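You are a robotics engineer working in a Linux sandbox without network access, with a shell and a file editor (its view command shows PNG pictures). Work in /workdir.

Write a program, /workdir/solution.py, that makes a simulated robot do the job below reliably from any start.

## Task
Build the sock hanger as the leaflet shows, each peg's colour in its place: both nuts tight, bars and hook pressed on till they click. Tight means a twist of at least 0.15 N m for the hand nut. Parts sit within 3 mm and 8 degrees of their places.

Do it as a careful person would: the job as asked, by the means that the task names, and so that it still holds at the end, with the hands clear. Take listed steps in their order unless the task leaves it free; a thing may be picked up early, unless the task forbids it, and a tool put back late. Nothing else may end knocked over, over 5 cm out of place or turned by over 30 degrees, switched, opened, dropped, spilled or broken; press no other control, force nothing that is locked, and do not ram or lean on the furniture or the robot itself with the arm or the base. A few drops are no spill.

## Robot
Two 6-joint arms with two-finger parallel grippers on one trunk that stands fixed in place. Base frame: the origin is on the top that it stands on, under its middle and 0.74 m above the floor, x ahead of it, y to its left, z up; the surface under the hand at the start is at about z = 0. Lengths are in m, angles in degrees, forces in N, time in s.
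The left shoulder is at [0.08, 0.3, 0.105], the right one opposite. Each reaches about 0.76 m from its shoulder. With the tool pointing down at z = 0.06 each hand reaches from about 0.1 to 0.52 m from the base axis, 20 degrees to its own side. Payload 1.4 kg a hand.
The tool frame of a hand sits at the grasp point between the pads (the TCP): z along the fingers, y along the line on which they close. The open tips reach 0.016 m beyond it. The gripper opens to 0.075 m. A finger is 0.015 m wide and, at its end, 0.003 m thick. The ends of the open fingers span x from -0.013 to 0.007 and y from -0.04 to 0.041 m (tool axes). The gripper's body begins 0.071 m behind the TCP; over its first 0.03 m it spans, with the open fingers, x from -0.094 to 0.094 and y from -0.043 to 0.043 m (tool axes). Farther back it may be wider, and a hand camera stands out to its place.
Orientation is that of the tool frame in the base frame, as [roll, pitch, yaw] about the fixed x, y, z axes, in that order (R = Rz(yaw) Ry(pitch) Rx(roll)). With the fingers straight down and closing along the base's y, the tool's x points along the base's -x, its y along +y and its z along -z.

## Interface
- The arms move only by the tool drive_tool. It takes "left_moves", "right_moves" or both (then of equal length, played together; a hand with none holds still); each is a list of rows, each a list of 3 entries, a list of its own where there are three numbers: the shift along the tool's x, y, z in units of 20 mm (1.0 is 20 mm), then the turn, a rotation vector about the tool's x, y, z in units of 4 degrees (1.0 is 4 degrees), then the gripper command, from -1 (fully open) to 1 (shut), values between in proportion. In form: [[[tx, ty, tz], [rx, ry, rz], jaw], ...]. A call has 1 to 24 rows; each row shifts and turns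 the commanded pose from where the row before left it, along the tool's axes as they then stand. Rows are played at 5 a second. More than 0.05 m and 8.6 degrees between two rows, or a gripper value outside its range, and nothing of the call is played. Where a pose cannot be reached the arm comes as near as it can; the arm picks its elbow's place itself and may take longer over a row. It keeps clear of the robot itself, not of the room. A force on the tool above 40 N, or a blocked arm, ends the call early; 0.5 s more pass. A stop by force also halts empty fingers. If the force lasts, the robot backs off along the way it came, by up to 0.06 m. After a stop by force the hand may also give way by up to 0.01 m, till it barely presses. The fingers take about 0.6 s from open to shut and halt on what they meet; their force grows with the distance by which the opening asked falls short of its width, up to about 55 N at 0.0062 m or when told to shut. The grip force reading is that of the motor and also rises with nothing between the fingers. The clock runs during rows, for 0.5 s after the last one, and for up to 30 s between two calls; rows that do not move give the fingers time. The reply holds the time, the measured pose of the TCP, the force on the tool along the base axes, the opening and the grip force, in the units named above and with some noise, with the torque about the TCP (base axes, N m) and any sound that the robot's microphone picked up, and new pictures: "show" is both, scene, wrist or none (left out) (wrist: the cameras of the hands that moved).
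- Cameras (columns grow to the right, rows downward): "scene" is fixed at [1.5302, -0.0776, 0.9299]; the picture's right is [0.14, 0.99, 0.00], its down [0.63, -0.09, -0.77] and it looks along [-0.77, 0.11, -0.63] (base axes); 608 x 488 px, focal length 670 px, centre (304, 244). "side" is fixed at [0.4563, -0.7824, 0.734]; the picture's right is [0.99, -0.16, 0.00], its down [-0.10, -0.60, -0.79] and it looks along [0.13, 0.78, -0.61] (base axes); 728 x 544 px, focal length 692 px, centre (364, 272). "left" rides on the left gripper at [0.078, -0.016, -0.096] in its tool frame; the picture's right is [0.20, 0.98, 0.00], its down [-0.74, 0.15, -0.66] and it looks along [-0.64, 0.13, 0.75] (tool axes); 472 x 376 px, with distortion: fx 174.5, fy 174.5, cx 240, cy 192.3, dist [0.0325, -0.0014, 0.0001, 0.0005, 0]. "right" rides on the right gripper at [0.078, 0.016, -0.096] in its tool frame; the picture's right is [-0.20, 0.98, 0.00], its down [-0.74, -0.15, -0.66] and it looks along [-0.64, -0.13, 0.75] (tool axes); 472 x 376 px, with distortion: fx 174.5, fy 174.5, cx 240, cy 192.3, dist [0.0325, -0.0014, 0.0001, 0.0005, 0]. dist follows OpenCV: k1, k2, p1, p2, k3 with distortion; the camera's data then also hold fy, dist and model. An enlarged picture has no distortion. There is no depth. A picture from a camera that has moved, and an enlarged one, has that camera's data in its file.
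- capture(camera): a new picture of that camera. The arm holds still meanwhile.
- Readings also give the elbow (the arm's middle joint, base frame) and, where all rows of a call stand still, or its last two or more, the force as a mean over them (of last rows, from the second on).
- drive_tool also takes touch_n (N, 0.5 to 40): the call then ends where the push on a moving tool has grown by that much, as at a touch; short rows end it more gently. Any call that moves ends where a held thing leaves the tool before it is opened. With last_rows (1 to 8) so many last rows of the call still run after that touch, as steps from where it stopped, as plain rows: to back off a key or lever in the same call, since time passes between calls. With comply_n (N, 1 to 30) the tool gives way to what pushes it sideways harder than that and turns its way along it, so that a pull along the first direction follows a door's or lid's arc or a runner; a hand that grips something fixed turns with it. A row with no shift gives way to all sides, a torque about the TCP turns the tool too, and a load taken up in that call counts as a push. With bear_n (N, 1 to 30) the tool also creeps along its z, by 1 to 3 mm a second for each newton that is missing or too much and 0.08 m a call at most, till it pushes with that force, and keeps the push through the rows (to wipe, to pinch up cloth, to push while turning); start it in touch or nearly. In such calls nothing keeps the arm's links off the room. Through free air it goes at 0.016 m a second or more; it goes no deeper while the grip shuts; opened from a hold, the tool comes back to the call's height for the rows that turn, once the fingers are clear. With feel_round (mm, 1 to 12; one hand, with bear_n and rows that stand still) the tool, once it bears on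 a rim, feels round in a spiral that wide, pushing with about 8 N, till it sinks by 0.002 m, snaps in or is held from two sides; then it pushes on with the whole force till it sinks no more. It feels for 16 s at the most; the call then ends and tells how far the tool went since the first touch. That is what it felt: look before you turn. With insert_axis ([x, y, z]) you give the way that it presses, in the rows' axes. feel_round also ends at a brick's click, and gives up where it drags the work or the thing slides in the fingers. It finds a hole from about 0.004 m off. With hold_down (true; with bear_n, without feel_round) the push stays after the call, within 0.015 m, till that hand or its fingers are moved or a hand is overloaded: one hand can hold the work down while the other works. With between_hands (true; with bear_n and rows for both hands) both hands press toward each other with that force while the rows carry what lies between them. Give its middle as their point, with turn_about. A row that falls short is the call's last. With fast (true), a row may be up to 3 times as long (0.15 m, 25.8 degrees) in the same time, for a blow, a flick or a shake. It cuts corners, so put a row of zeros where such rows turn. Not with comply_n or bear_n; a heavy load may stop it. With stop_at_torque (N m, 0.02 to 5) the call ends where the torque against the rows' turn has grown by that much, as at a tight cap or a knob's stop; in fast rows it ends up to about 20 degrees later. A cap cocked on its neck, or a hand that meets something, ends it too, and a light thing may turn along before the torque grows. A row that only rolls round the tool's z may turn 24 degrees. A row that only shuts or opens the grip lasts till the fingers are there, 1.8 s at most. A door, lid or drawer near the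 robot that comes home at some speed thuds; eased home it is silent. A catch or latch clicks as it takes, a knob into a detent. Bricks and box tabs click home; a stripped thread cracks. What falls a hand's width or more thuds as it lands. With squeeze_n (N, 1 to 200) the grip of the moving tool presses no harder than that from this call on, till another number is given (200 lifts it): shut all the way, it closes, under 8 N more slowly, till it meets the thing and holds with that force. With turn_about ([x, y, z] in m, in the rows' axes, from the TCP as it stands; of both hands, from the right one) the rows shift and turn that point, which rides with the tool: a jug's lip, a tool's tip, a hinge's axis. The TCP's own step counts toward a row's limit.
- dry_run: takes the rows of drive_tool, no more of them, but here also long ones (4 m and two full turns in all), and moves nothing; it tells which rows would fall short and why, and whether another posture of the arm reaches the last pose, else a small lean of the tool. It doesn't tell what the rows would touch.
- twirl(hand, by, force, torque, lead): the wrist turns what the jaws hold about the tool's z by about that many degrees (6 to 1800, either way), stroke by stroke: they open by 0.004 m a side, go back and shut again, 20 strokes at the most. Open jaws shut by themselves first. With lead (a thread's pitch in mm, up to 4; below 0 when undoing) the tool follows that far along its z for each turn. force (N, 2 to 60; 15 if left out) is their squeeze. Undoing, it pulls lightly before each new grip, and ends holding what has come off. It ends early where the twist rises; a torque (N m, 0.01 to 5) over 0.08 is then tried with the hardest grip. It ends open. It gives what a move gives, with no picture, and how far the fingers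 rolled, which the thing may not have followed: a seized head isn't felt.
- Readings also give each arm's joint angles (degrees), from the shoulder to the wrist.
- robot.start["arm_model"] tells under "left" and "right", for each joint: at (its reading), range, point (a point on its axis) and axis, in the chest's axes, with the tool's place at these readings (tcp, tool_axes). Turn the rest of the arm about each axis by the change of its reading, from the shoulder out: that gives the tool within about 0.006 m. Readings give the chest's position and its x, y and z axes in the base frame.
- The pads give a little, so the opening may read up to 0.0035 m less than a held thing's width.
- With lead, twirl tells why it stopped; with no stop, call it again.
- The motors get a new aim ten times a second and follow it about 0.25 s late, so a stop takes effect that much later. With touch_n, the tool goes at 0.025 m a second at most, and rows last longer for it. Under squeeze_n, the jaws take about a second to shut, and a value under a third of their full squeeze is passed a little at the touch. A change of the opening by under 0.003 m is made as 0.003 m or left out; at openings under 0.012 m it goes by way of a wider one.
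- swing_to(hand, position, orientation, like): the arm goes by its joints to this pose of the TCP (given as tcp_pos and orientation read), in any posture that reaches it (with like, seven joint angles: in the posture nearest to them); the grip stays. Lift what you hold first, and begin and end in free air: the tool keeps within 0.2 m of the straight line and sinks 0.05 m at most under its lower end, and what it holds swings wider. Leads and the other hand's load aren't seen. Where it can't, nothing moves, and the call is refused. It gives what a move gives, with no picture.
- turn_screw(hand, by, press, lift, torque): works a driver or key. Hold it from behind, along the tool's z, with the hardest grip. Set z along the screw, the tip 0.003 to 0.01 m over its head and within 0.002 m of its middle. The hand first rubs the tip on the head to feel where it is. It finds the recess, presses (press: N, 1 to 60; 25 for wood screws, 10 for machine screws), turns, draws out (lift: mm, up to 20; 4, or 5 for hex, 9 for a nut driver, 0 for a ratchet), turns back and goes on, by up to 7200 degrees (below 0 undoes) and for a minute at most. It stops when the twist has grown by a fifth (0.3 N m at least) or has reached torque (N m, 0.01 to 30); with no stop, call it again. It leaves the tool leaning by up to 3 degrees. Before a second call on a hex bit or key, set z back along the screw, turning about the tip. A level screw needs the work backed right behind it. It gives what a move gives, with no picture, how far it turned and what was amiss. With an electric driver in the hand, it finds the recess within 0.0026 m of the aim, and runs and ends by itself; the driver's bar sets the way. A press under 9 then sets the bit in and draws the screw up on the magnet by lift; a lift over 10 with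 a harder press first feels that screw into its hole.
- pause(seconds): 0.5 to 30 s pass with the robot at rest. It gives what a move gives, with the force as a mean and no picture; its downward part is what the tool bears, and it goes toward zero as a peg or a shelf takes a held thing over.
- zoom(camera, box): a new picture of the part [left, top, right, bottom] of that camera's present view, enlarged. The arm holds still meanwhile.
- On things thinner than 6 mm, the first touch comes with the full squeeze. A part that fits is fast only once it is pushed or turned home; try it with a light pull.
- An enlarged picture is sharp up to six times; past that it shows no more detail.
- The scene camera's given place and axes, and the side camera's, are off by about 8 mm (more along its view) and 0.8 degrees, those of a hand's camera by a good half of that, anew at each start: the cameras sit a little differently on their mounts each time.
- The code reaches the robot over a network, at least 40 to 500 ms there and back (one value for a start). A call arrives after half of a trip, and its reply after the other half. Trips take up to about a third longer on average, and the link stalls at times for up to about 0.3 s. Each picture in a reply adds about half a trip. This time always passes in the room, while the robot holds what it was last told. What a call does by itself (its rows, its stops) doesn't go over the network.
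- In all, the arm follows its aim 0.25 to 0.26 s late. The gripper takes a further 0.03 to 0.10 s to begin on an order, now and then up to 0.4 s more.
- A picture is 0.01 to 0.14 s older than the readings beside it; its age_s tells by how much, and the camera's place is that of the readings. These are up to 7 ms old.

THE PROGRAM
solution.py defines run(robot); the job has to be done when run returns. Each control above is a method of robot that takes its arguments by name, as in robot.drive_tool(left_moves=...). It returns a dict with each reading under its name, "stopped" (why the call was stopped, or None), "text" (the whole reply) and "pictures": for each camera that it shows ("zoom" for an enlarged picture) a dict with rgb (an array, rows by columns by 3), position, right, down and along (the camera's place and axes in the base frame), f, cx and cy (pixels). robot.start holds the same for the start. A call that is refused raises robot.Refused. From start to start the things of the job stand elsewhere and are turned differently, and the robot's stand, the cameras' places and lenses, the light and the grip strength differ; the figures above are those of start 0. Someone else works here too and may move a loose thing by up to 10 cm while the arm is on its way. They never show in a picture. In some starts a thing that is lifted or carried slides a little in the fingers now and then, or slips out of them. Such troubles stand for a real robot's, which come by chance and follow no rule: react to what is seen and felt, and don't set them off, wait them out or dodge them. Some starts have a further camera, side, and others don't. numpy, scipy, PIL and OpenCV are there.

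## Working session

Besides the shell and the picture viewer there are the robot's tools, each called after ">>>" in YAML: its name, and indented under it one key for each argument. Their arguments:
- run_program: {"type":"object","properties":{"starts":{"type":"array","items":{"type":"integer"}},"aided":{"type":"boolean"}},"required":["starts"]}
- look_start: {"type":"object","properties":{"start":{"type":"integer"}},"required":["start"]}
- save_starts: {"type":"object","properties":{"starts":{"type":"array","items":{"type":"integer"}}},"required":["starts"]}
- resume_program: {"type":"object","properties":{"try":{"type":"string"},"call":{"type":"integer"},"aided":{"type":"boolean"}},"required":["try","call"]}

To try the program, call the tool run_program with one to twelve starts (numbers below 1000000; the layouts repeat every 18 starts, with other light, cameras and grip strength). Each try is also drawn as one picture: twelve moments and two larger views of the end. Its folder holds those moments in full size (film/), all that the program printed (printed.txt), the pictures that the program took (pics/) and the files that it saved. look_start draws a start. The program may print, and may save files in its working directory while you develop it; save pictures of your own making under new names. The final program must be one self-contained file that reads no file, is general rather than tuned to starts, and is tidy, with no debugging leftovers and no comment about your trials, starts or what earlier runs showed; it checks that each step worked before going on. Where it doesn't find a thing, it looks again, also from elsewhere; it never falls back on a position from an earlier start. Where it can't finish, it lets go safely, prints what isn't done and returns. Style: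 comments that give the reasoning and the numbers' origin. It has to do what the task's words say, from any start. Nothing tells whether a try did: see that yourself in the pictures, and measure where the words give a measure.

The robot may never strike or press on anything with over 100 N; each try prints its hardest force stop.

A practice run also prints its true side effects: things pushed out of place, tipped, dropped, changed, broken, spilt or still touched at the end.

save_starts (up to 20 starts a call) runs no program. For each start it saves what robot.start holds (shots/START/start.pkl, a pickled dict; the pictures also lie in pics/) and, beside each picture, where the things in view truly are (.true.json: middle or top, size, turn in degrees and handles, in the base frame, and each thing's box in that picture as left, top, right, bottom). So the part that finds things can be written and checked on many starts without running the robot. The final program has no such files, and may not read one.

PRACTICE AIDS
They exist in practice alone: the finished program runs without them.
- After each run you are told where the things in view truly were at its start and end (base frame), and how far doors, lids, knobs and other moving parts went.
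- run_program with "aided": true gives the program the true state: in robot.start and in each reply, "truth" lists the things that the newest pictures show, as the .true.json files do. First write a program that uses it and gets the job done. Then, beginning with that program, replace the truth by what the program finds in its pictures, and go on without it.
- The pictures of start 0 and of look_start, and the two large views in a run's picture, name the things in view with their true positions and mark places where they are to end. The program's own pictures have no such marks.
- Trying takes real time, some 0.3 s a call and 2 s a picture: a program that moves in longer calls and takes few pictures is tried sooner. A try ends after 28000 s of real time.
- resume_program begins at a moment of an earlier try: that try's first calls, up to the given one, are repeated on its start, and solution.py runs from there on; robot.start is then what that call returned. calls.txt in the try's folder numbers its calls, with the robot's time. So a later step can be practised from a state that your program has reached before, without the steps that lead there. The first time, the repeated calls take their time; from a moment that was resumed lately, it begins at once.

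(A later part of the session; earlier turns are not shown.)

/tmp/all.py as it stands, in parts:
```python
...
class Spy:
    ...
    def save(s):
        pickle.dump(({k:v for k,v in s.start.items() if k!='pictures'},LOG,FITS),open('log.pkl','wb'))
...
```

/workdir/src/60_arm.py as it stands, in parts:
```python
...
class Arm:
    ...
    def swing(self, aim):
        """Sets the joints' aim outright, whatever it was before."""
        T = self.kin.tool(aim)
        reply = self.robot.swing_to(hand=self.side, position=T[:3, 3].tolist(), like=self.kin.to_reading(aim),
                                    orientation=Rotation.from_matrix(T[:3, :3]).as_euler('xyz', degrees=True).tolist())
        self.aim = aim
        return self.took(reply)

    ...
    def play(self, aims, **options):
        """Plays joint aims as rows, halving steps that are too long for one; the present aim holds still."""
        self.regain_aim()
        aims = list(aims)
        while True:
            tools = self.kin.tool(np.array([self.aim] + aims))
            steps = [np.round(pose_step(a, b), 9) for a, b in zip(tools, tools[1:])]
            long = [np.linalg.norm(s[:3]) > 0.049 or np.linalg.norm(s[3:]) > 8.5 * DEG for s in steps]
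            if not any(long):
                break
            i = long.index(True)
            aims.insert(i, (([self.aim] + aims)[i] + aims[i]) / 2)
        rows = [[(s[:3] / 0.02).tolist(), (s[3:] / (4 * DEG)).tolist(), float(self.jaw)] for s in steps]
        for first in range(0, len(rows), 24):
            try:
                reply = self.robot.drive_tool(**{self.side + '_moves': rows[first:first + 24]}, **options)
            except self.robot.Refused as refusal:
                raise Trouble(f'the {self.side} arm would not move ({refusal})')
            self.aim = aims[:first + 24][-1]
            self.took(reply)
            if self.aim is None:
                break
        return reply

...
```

View /workdir/view/m85.png

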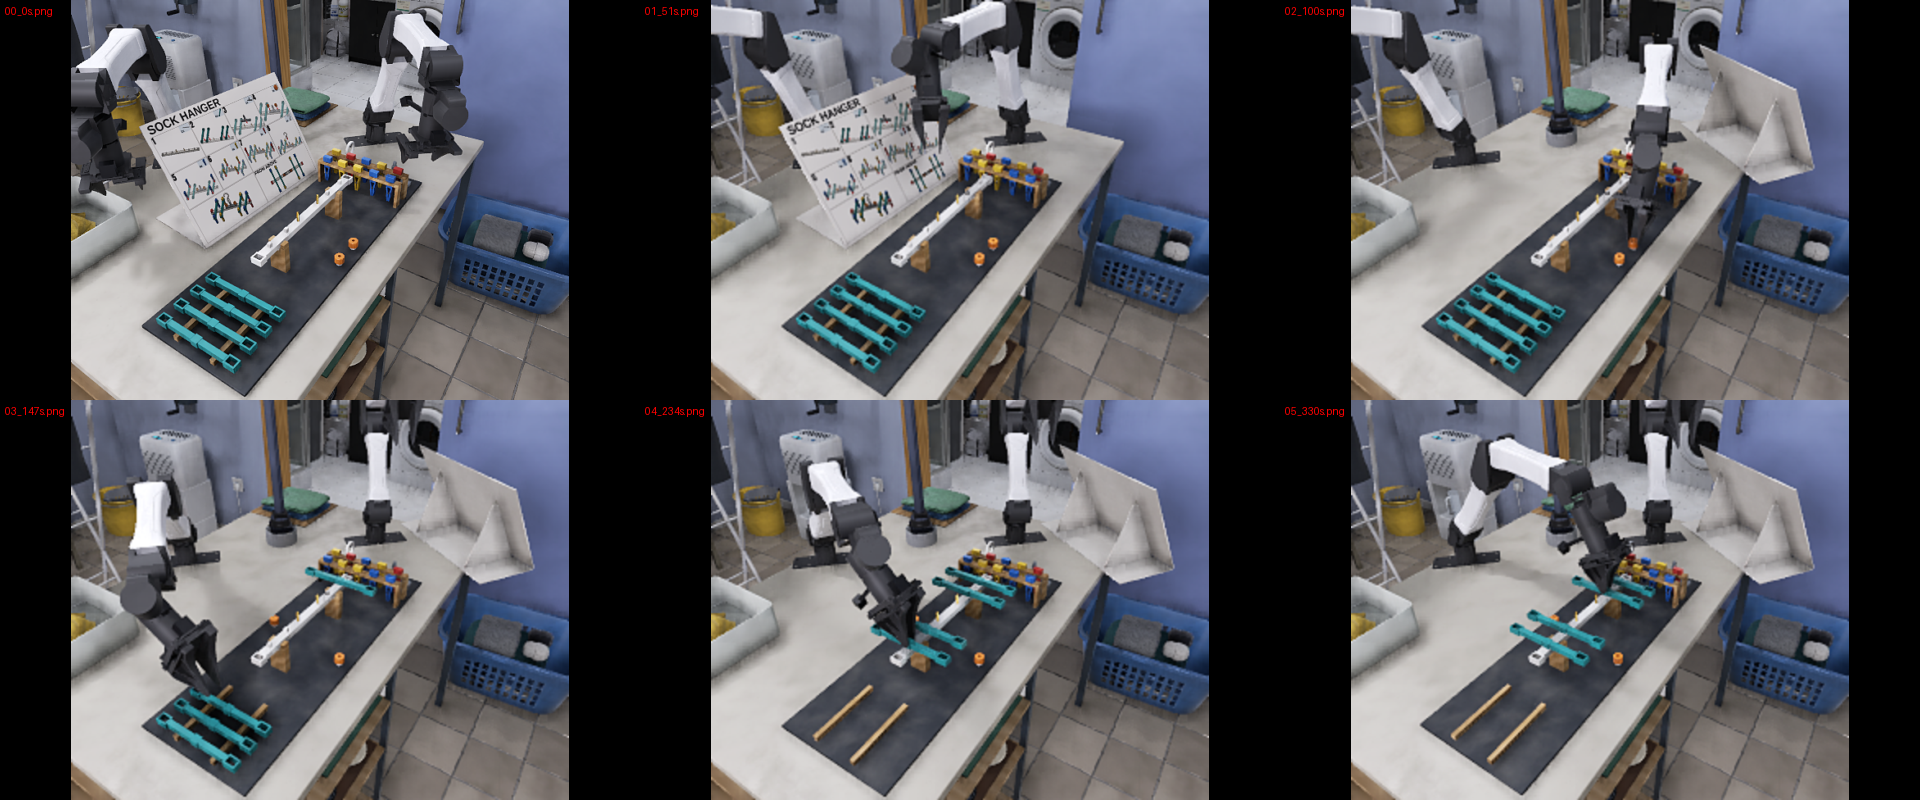

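View /workdir/view/m86.png

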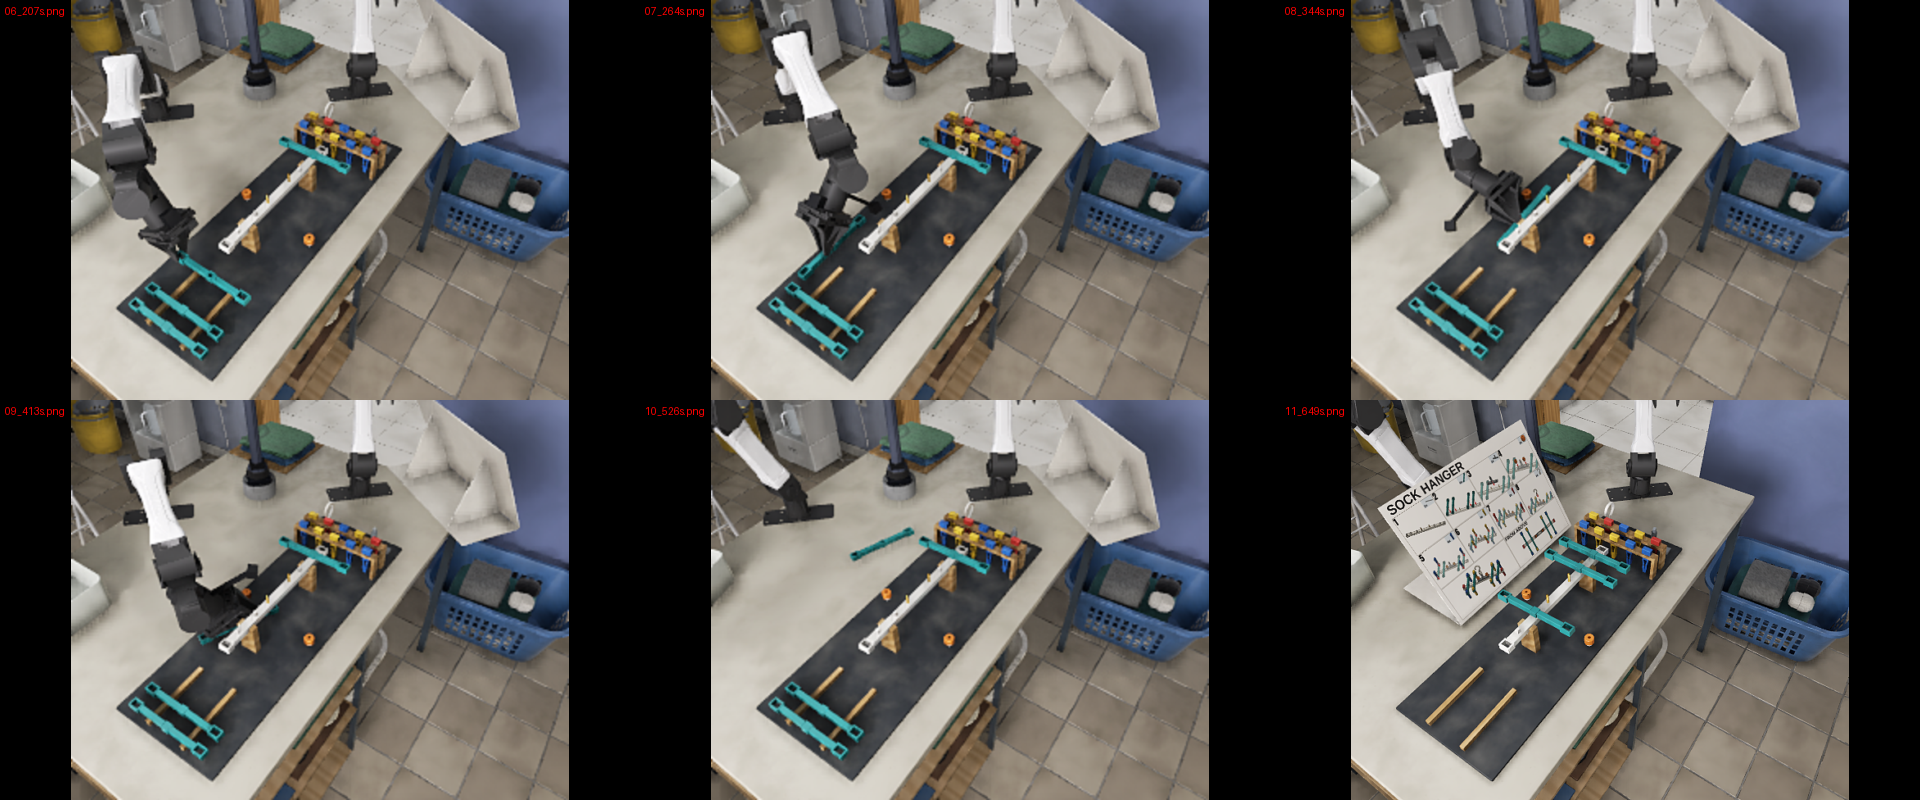

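```bash
cd /workdir && python3 - <<'EOF'
from PIL import Image, ImageDraw
import glob
fs=sorted(glob.glob('runs/055_start71/film/*.png'))
W,H=Image.open(fs[0]).size
sel=fs[6:]
im=Image.new('RGB',(W*3,H*2))
for i,f in enumerate(sel):
    a=Image.open(f).convert('RGB'); ImageDraw.Draw(a).text((5,5),f.split('/')[-1],fill=(255,0,0))
    im.paste(a,((i%3)*W,(i//3)*H))
im.save('view/m87.png'); print(im.size)
EOF
cat dev/replay.py | head -60; cat dev/e32.py; cat dev/build.sh
```

```text
(1920, 800)
"""Replays a logged run offline: calls get the logged replies, whatever their arguments."""
import sys,os,glob,json,pickle
os.chdir('/workdir')
exec(compile(''.join(open(f).read() for f in sorted(glob.glob('src/*.py'))+['dev/hooks.py']),'/tmp/all.py','exec'))
open('/tmp/all.py','w').write(''.join(open(f).read() for f in sorted(glob.glob('src/*.py'))+['dev/hooks.py']))
sys.path.insert(0,'/workdir/dev')
from montage import montage
class End(BaseException): pass
NOSIDE=['046']
def rgb(f): return cv2.imread(f)[:,:,::-1].copy()
class Replay:
    class Refused(Exception): pass
    def __init__(s,d,upto=10**9):
        s.d=d=d if '/' in d else 'runs/'+d; S,s.log,s.fits=pickle.load(open(d+'/log.pkl','rb')); s.i=0; s.upto=upto
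        S['pictures']={os.path.basename(f)[4:-4]:dict(json.load(open(f[:-4]+'.json')),rgb=rgb(f)) for f in glob.glob(d+'/pics/000_*.png')}
        if os.path.basename(d)[:3] in NOSIDE: S['pictures'].pop('side',None)
        s.start=S
        fs=sorted(glob.glob(d+'/pics/*_zoom.png'),key=lambda f:int(os.path.basename(f).split('_')[0])); ns=[e[0] for e in s.log if e[1]=='zoom']
        s.files=dict(zip(ns,fs[len(fs)-len(ns):]))
    def seek(s,n): s.i=[e[0] for e in s.log].index(n+1)
    def __getattr__(s,name):
        if name.startswith('__'): raise AttributeError(name)
        def g(**kw):
            if s.i>=len(s.log) or s.log[s.i][0]>s.upto: raise End('end of log')
            n,nm,k,r,note=s.log[s.i]
            if nm!=name or k.get('camera')!=kw.get('camera'): raise End(f'diverged at {n}: logged {nm} {k.get("camera")}, asked {name} {kw.get("camera")}')
            s.i+=1; r=dict(r)
            if nm=='zoom': r['pictures']={'zoom':dict(r['pictures']['zoom'],rgb=rgb(s.files[n]))}
            return r
        return g
def replay(d,cpname=None,upto=10**9):
    global CHECKPOINT
    LINES.clear(); LOG.clear(); FITS.clear()
    r=Replay(d,upto); rb=Spy(r)
    if cpname:
        CHECKPOINT=base64.b64encode(open(cpname if '/' in cpname else f'{r.d}/cp_{cpname}.pkl','rb').read()); c=restore(rb)
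        if rb.n<r.log[-1][0]: r.seek(rb.n)
    else: c=Job(rb); rb.cell=c
    return c
def checkpoint(c,name): pass
def overlay(view,bodies,scene,scale=1,spacing=3):
    im=cv2.resize(view.rgb[:,:,::-1].copy(),None,fx=scale,fy=scale,interpolation=cv2.INTER_CUBIC)
    scene=[b for b in scene if view.shows(b)]
    for b in bodies:
        if not view.shows(b): continue
        o=Outline(view,b,scene,spacing/scale)
        for (u,v),pl in zip(o.start,o.plain):
            im[min(int((v+.5)*scale),im.shape[0]-1),min(int((u+.5)*scale),im.shape[1]-1)]=(0,255,0) if pl else (255,0,255)
    return im
def put(a,q,w=None):
    q=a.joints(q) if np.ndim(q)==2 else q
    a.q=a.reading_for(q); a.q=a.reading_for(q); a.place()
    if w is not None:
        a.width=w
        for f,s in zip(a.fingers,(-1,1)): f.T=shift(y=s*w/2)
def main(rb):
    c=Job(rb); rb.cell=c
    try: stages(c)
    except Exception:
        say(traceback.format_exc()[-500:]); checkpoint(c,'fail'); c.give_up()
run=guarded(main,1)
#!/bin/bash
# build.sh [experiment.py [checkpoint.pkl]]
cd /workdir
if [ -n "$1" ]; then cat src/*.py dev/hooks.py "$1" > solution.py; else cat src/*.py | grep -v '^\s*say(' > solution.py; fi
if [ -n "$2" ]; then echo "CHECKPOINT='$(base64 -w0 $2)'" >> solution.py; fi
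```

View /workdir/view/m87.png

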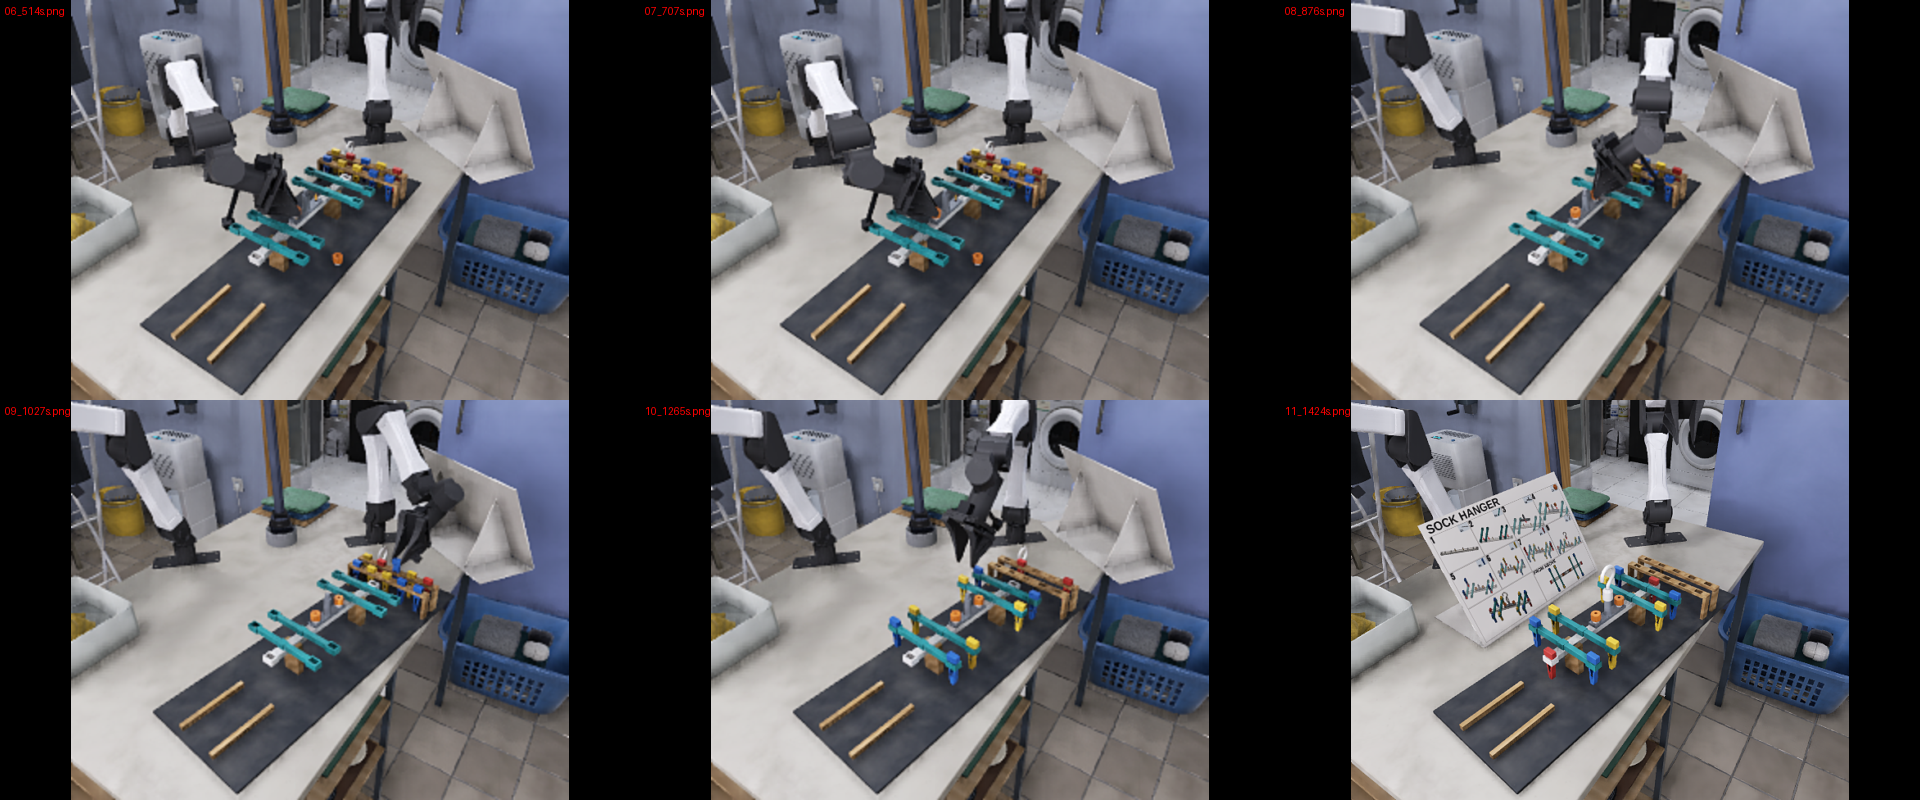

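```bash
cd /workdir && awk '$2>=870 && $2<=1030' runs/055_start71/calls.txt | awk '{printf "%s:%s:%s  ", $1,$2,$4} END{print ""}' | sed 's/drive_tool/d/g; s/zoom/Z/g; s/swing_to/sw/g' | fold -w 200; cat runs/055_start71/pics/005_zoom.json; echo; cat dev/pp.py
```

```text
631:870.2:d  632:872.0:d  633:876.5:d  634:877.5:d  635:881.9:d  636:882.0:Z  637:883.0:sw  638:883.9:sw  639:885.5:d  640:889.9:d  641:891.0:d  642:895.4:d  643:898.0:d  644:899.0:d  645:899.9:d  646
:901.1:d  647:901.2:Z  648:901.4:Z  649:903.2:Z  650:903.4:Z  651:903.9:Z  652:904.0:Z  653:904.4:Z  654:904.8:Z  655:908.2:d  656:908.3:Z  657:908.4:Z  658:912.0:d  659:912.1:Z  660:913.1:sw  661:914
.9:d  662:920.3:d  663:921.3:d  664:922.3:d  665:926.4:d  666:926.5:Z  667:928.5:d  668:934.8:d  669:935.8:d  670:936.8:d  671:940.9:d  672:941.0:Z  673:942.4:d  674:948.6:d  675:949.6:d  676:950.6:d 
 677:954.7:d  678:954.8:Z  679:956.0:d  680:962.2:d  681:963.3:d  682:964.3:d  683:968.3:d  684:968.4:Z  685:969.6:d  686:975.5:d  687:976.5:d  688:977.3:d  689:981.3:d  690:981.4:Z  691:982.6:d  692:
989.0:d  693:990.0:d  694:991.0:d  695:995.0:d  696:995.1:Z  697:996.4:d  698:1002.3:d  699:1003.1:sw  700:1004.1:d  701:1007.6:d  702:1007.7:Z  703:1008.9:d  704:1010.0:d  705:1010.9:sw  706:1011.7:d
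  707:1012.7:d  708:1013.5:d  709:1014.8:d  710:1014.9:Z  711:1015.0:Z  712:1021.0:d  713:1021.1:Z  714:1021.3:Z  715:1022.8:d  716:1022.9:Z  717:1023.9:sw  718:1025.7:d  719:1027.0:d  720:1028.2:d  7
21:1029.6:d  
{"position": [1.2685, -0.1321, 0.6494], "right": [0.2041, 0.979, 0.0], "down": [0.5779, -0.1205, -0.8071], "along": [-0.7901, 0.1647, -0.5904], "f": 2522.8, "cx": 5.0, "cy": 607.6, "age_s": 0.026}
import sys
exec(open('/workdir/dev/lg.py').read())
from PIL import Image, ImageDraw
out=sys.argv[1]; cols=int(sys.argv[2]); ims=[]
for spec in sys.argv[3:]:
    run,ns=spec.split(':')
    d,S,LOG,FF,K=load(run); pf=picfiles(d,LOG)
    sel=[]
    for t in ns.split(','):
        if '-' in t: a,b=map(int,t.split('-')); sel+=[n for n in range(a,b+1) if n in pf]
        else: sel.append(int(t))
    for n in sel:
        if n in pf:
            im=Image.open(pf[n]).convert('RGB').resize((472,376)); ImageDraw.Draw(im).text((4,360),run[-7:]+' '+str(n),fill=(255,0,0)); ims.append(im)
rows=-(-len(ims)//cols); M=Image.new('RGB',(472*cols,376*rows))
for i,im in enumerate(ims): M.paste(im,(i%cols*472,i//cols*376))
M.save('/workdir/view/'+out+'.png')
```

```bash
cd /workdir && cat > dev/pf.py <<'EOF'
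"""Pictures of a final-build try by call number: pf.py out cols run:a-b,c"""
import sys,glob,os,json
from PIL import Image, ImageDraw
out=sys.argv[1]; cols=int(sys.argv[2]); ims=[]
for spec in sys.argv[3:]:
    run,ns=spec.split(':'); d='/workdir/runs/'+run
    calls=[l.split() for l in open(d+'/calls.txt')]
    z=[(int(c[0]),c[1]) for c in calls if c[3]=='zoom']
    fs=sorted(glob.glob(d+'/pics/*_zoom.png'),key=lambda f:int(os.path.basename(f).split('_')[0]))
    pf={n:(f,t) for (n,t),f in zip(z,fs[len(fs)-len(z):])}
    sel=[]
    for t in ns.split(','):
        if '-' in t: a,b=map(int,t.split('-')); sel+=[n for n in range(a,b+1) if n in pf]
        else: sel.append(int(t))
    for n in sel:
        if n in pf:
            im=Image.open(pf[n][0]).convert('RGB').resize((378,300)); ImageDraw.Draw(im).text((4,285),f'{n} {pf[n][1]}s',fill=(255,0,0)); ims.append(im)
rows=-(-len(ims)//cols); M=Image.new('RGB',(378*cols,300*rows))
for i,im in enumerate(ims): M.paste(im,(i%cols*378,i//cols*300))
M.save('/workdir/view/'+out+'.png')
EOF
python3 dev/pf.py m88 5 055_start71:630-716
```

```text
(no output)
```

View /workdir/view/m88.png

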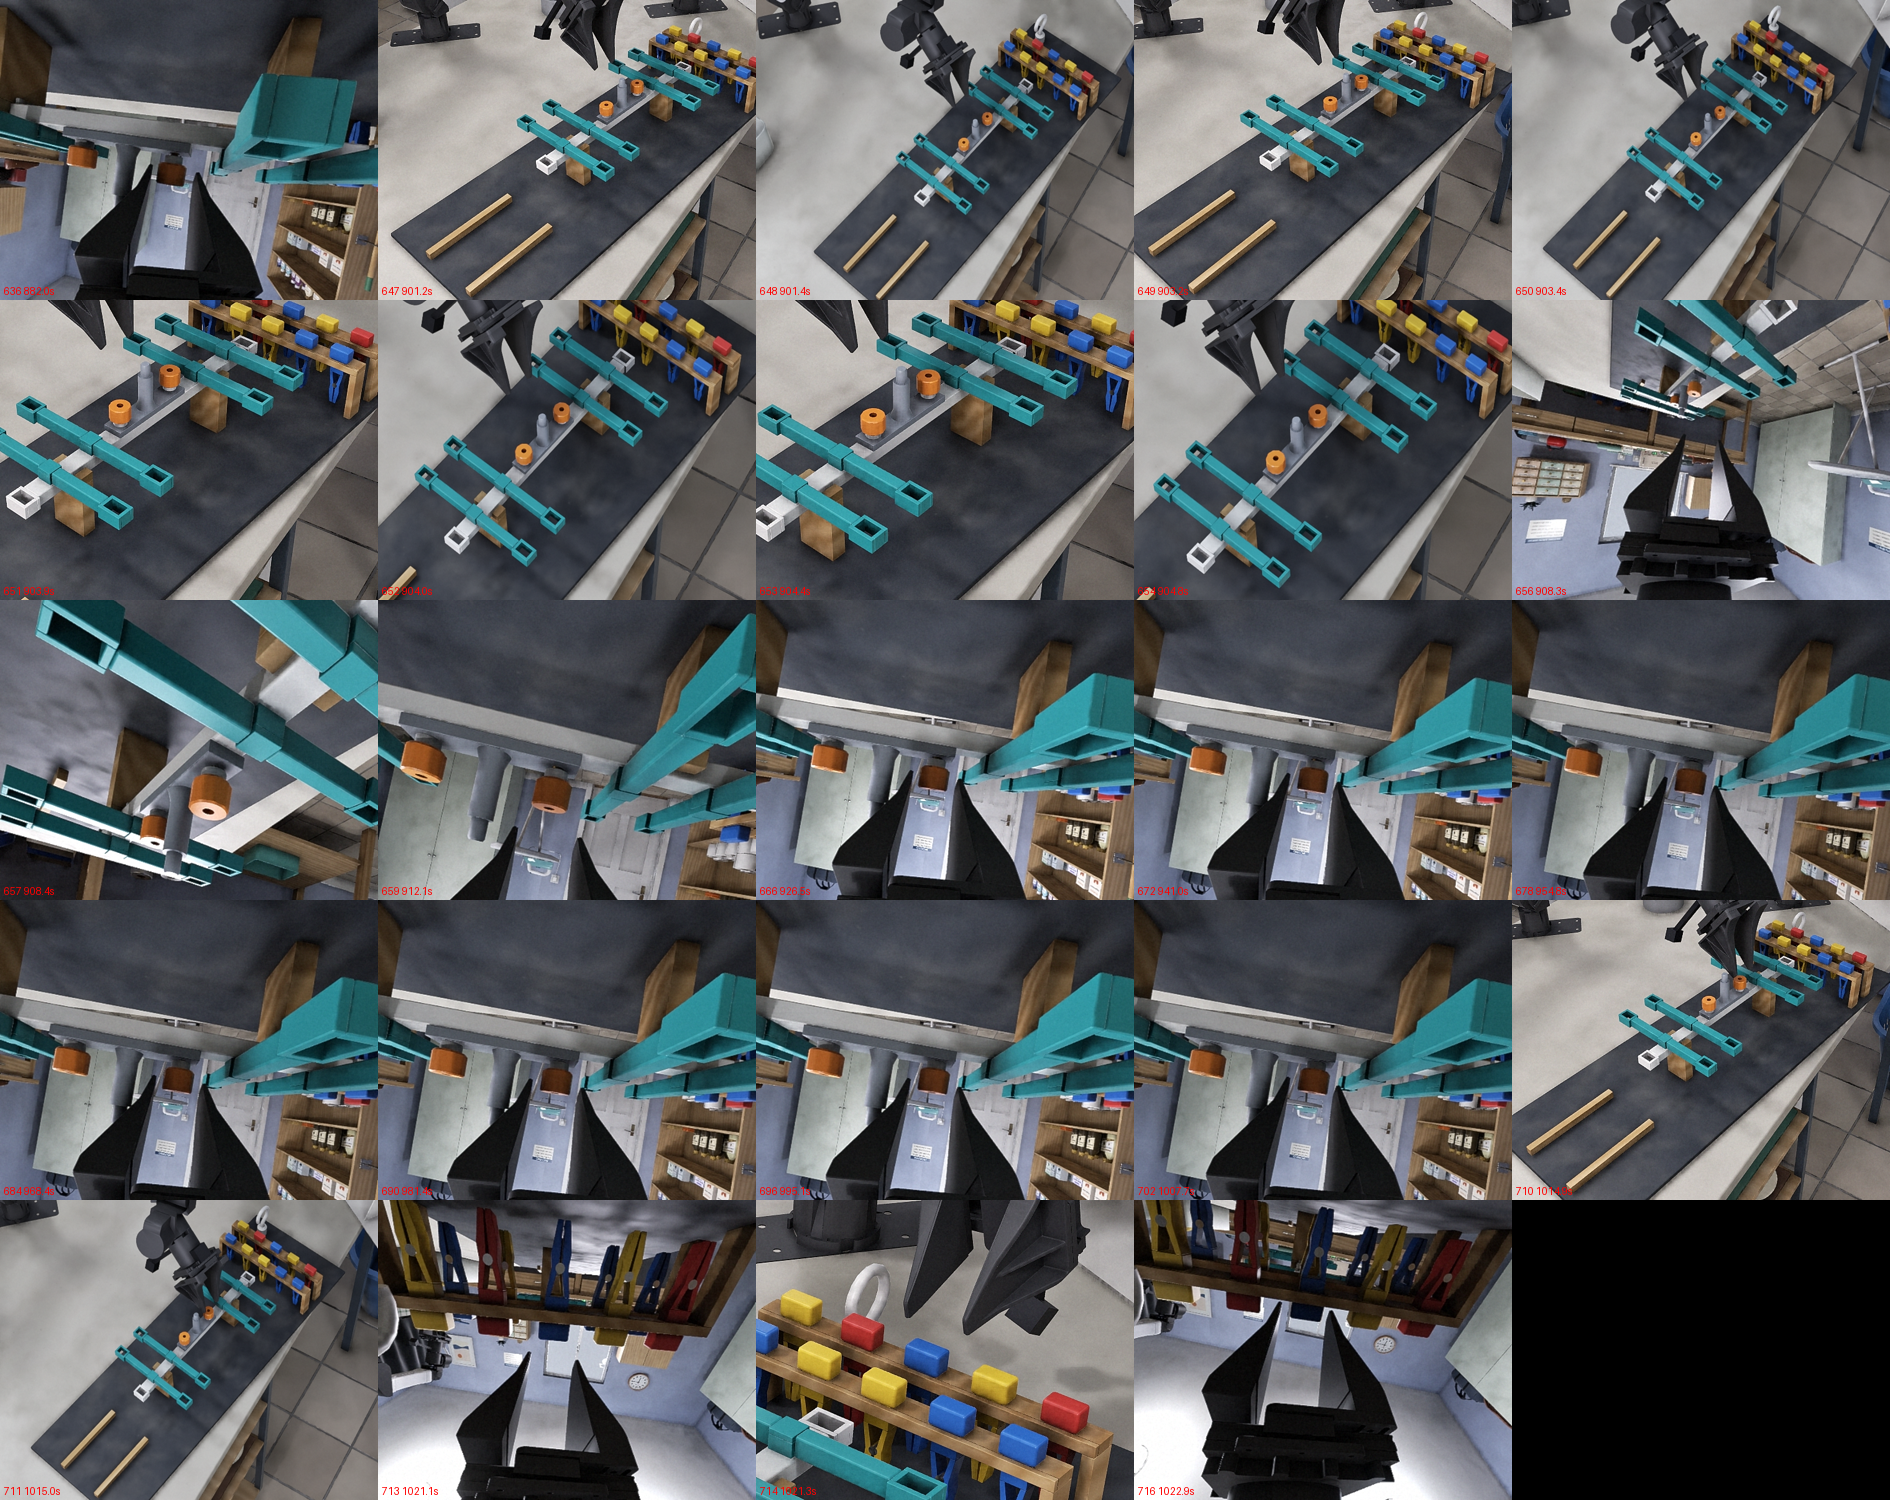

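```bash
cd /workdir; cat dev/hooks.py | cut -c1-220
```

```text
# ================= DEV HOOKS =================
import pickle,time,traceback
np.set_printoptions(precision=2,suppress=True,linewidth=190)
LOG=[]; FITS=[]; MMD=np.array([1e3]*3+[1/DEG]*3)
KIT=pose(rot_z(-45*DEG),(0.5165,-0.0075,0))
def at(u,v,z,a=0): return KIT@pose(rot_z(a*DEG),np.array([u,v,z])*MM)
def kp(u,v,z,heading,tilt,roll=0): return KIT@pose(pointing(heading*DEG,tilt*DEG,roll*DEG),np.array([u,v,z])*MM)
class Spy:
    me=None
    def __init__(s,robot): s.r=robot; s.start=robot.start; s.Refused=robot.Refused; s.n=0; s.t=robot.start.get('time',0); s.note={}; Spy.me=s; s.cell=None
    def __getattr__(s,name):
        if name.startswith('__'): raise AttributeError(name)
        f=getattr(s.r,name)
        def g(**kw):
            r=f(**kw); s.n+=1; s.t=r.get('time',s.t)
            rec={k:v for k,v in r.items() if k!='pictures'}
            rec['pictures']={c:{k:v for k,v in p.items() if k!='rgb'} for c,p in (r.get('pictures') or {}).items()}
            for p in (r.get('pictures') or {}).values(): p['call']=s.n
            LOG.append((s.n,name,kw,rec,dict(s.note,wall=time.time())))
            if r.get('stopped'): say('STOPPED',name,r['stopped'])
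            extra=[k for k in r if k not in KNOWN and name!='zoom']
            extra=[k for k in extra if not k.startswith('stop')]
            if extra: say('EXTRA',{k:r[k] for k in extra})
            return r
        return g
    def save(s):
        pickle.dump(({k:v for k,v in s.start.items() if k!='pictures'},LOG,FITS),open('log.pkl','wb'))
KNOWN={'stopped','text','time','pictures','chest position','chest axes','truth'}|{h+'_'+k for h in('left','right') for k in('tcp_pos','orientation','wrist_force','wrist_torque','grip_width','grasp_force','joint angles','
LINES=[]
def say(*a):
    LINES.append(f'[{Spy.me.n} {Spy.me.t:.0f}s] '+' '.join(str(x) for x in a))
_vinit=View.__init__
def _vi(self,picture,eye):
    _vinit(self,picture,eye); self.call=picture.get('call',0); self.pic={k:v for k,v in picture.items() if k!='rgb'}
View.__init__=_vi
_solve=Fit.solve
def _fs(self,tries=1):
    t=time.process_time(); _solve(self,tries)
    FITS.append(dict(n=Spy.me.n,views=[(v.call,v.pic,v.eye.world()) for v in self.views],bodies=[(b.name,b.world(),b in self.bodies,b in self.free) for b in self.scene],
        sup={(v.call,self.scene.index(b)):(float(h.mean()) if len(h) else 0,len(h)) for (v,b),h in self.matched.items()},free=[(f.name,f.world(),np.sqrt(np.diag(self.cov_of(f)))) for f in self.free],strayed=self.strayed(
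        arms={a.side:(a.q.copy(),a.hand.T.copy(),a.camera.frame.T.copy(),a.width) for a in Spy.me.cell.arms} if Spy.me.cell else {},cpu=time.process_time()-t,note=dict(Spy.me.note)))
    st=self.strayed().reshape(-1,6)*MMD
    say('fit',len(FITS)-1,'%.2f/%d'%self.support()+('' if self.agrees() else ' BAD'+str([round(self.support(None,v)[0],2) for v in self.views]))+(' x%d'%tries if tries>1 else ''),' '.join(f'{f.name or "cam"}:{np.linalg.n
    return self
Fit.solve=_fs
def guarded(fn,tail=25):
    def run(robot):
        rb=Spy(robot)
        try: fn(rb)
        except Exception: say(traceback.format_exc()[-900:])
        finally:
            rb.save(); open('trace.txt','w').write('\n'.join(LINES)+'\n'); print('\n'.join(LINES[-tail:] if tail else [l for l in LINES if '] fit ' not in l][-12:]))
    return run
ROW=[['blue','yellow','yellow','blue','blue'],['yellow','red','blue','yellow','red']]
def known_survey(rb):
    c=TOP()(rb); rb.cell=c
    c.tray=c.add('tray',KIT.copy()); c.spine=c.add('spine',at(0,0,88))
    for i in range(4): c.add('bar',at(222.7+41*i,0,20))
    for r in (0,1):
        for i in range(5): c.add(ROW[r][i],at(RACK_ROWS[r],46*(i-2),76))
    c.add('nut',at(30,100,8)); c.add('nut',at(-30,100,8)); c.add('post',at(-335.3,55,8,90)); c.add('hook',at(-335.2,-85,8))
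    for t in c.things[1:]: t.T=inv(KIT)@t.T; t.parent=c.tray
    V=[View(rb.start['pictures'][k.name],k.frame) for k in c.fixed]; refs=list(c.things)
    c.leaflet=L=c.add('leaflet',at(-74,-173,0)); L.cov=spread((12,8,.01),(.01,.01,5))
    for v in V: c.keep(Fit([v],refs,c.scene(),[v.eye]).solve())
    best=None
    for a in (-8,-4,0,4,8):
        for u in (-60,-75,-90):
            L.T=at(u,-175,0,a); L.cov=spread((6,6,.01),(.01,.01,2)); f=Fit(V,[L],c.scene(),[L]); _solve(f); s=f.support()[0]
            if best is None or s>best[0]: best=(s,L.T)
    L.T=best[1]; say('leaflet',round(best[0],2),pose_step(KIT,L.T)*MMD)
    return c
def who(c,a,q,w,load=None):
    S=c.scene(); g0=c.gaps(a,q[None],w,ignore=S,load=load,reach=.03).min(); out={'own':round(g0*1e3,1)} if g0<.0299 else {}
    for b in S:
        g=c.gaps(a,q[None],w,ignore=[x for x in S if x is not b],load=load,reach=.03).min()
        if g<g0-1e-6: out[b.name+str(S.index(b))]=round(g*1e3,1)
    return {k:float(v) for k,v in out.items()}
_route=Cell.route
def _rt(self,arm,goal,opening,*a):
    t=time.process_time()
    try:
        r=_route(self,arm,goal,opening,*a)
        for q in (arm.joints(),goal) if r is None else (): say('noroute',q/DEG,who(self,arm,q,opening,arm.load))
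        return r
    finally:
        if time.process_time()-t>2: say('route cpu %.1f'%(time.process_time()-t))
Cell.route=_rt
import io,base64,zlib
def _shared():
    d={'shape:'+k:v for k,v in SHAPES.items()}; d.update({'fs%d'%k:v for k,v in FINGER_SHAPES.items()}); d.update({'ls%d'%k:v for k,v in enumerate(LINK_SHAPES)})
    d.update(foot=FOOT_SHAPE,trunk=TRUNK_SHAPE,robot=Spy.me,room=ROOM,unknown=UNKNOWN_SHAPE); d.update({'cls:'+k:v for k,v in globals().items() if isinstance(v,type) and v.__module__==Cell.__module__}); return d
def checkpoint(c,name):
    ids={id(v):k for k,v in _shared().items()}
    class P(pickle.Pickler):
        def persistent_id(s,o): return ids.get(id(o))
    f=io.BytesIO(); P(f,4).dump((Spy.me.n,c)); open(f'cp_{name}.pkl','wb').write(zlib.compress(f.getvalue())); say('checkpoint',name)
def restore(rb):
    sh=_shared()
    class U(pickle.Unpickler):
        def persistent_load(s,k): return sh[k]
    rb.n,c=U(io.BytesIO(zlib.decompress(base64.b64decode(CHECKPOINT)))).load(); rb.cell=c
    for a in c.arms:
        if len(a.errors)==24:
            C=np.diag(np.r_[np.zeros(18),(.5*a.SLACK_SIZE)**2,np.zeros(6)]); ix=np.r_[0:18,24:30]; C[np.ix_(ix,ix)]=a.cov; a.cov=C; a.errors=np.r_[a.errors[:18],a.SLACK_SIZE,a.errors[18:]]; a.slack=np.zeros(6)
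    c.__class__=TOP()
    for t in c.things[1:]:
        if t.parent is None: t.parent=ROOM
    c.tray.parent=ROOM; c.arms[1].kin.low[0]=-48*DEG
    if not hasattr(c,'leaflet_home'): c.leaflet_home=None
    c.missed=[]
    if not hasattr(c,'fast'): c.fast=set(); c.colours=COLOURS
    if not hasattr(c,'ends'): c.ends={t:[Station(t.parent,pose(rot_z(k*math.pi),t.T[:3,3]*(1,1,t.name!='bar')),.01,.003) for k in (0,1)] for t in c.things if t.parent not in (ROOM,c.tray)}
    for a in c.arms:
        a.held=getattr(a,'held',0); a.extremes=np.concatenate([a.palm.shape.solids[0].corners[4:], a.palm.shape.solids[-1].corners[::2]])
        if not hasattr(a,'first_cov'): a.first_cov=np.diag(a.ERROR_SIZES**2)
        if not hasattr(a,'lag_var'): a.lag,a.lag_var,a.seen_at,a.strayed=a.LAG.copy(),np.tile(0.3*a.BAND,(2,1))**2,a.q,0.0
    if type(rb.r).__name__=='Mock': rb.r.adopt(c)
    return c
def TOP(): return globals().get('Job') or Handling
def names(c,n): return [t for t in c.things if t.name==n]
def truth(rb,name):
    for e in LOG[::-1]:
        if 'truth' in e[3]: return [t for t in e[3]['truth'] if name in str(t.get('name'))]

def tilt(T): return round(math.degrees(math.acos(-T[2,2]))),round(math.degrees(math.atan2(T[1,2],T[0,2]))),(apply(T,(.006,0,.016))*1e3).round()

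def stages(c,first=None,last=None,skip=()):
    N='ready read parked staged loose bars post nut1 nut2 blue yellow red over back hook end'.split(); S=[(n,f) for n,(w,f) in zip(N,c.steps())]
    for n,f in S[N.index(first) if first else 0:N.index(last)+1 if last else None]:
        if n not in skip: t=time.process_time(); f(); checkpoint(c,n); say('cpu',round(time.process_time()-t))
HM=[]
```

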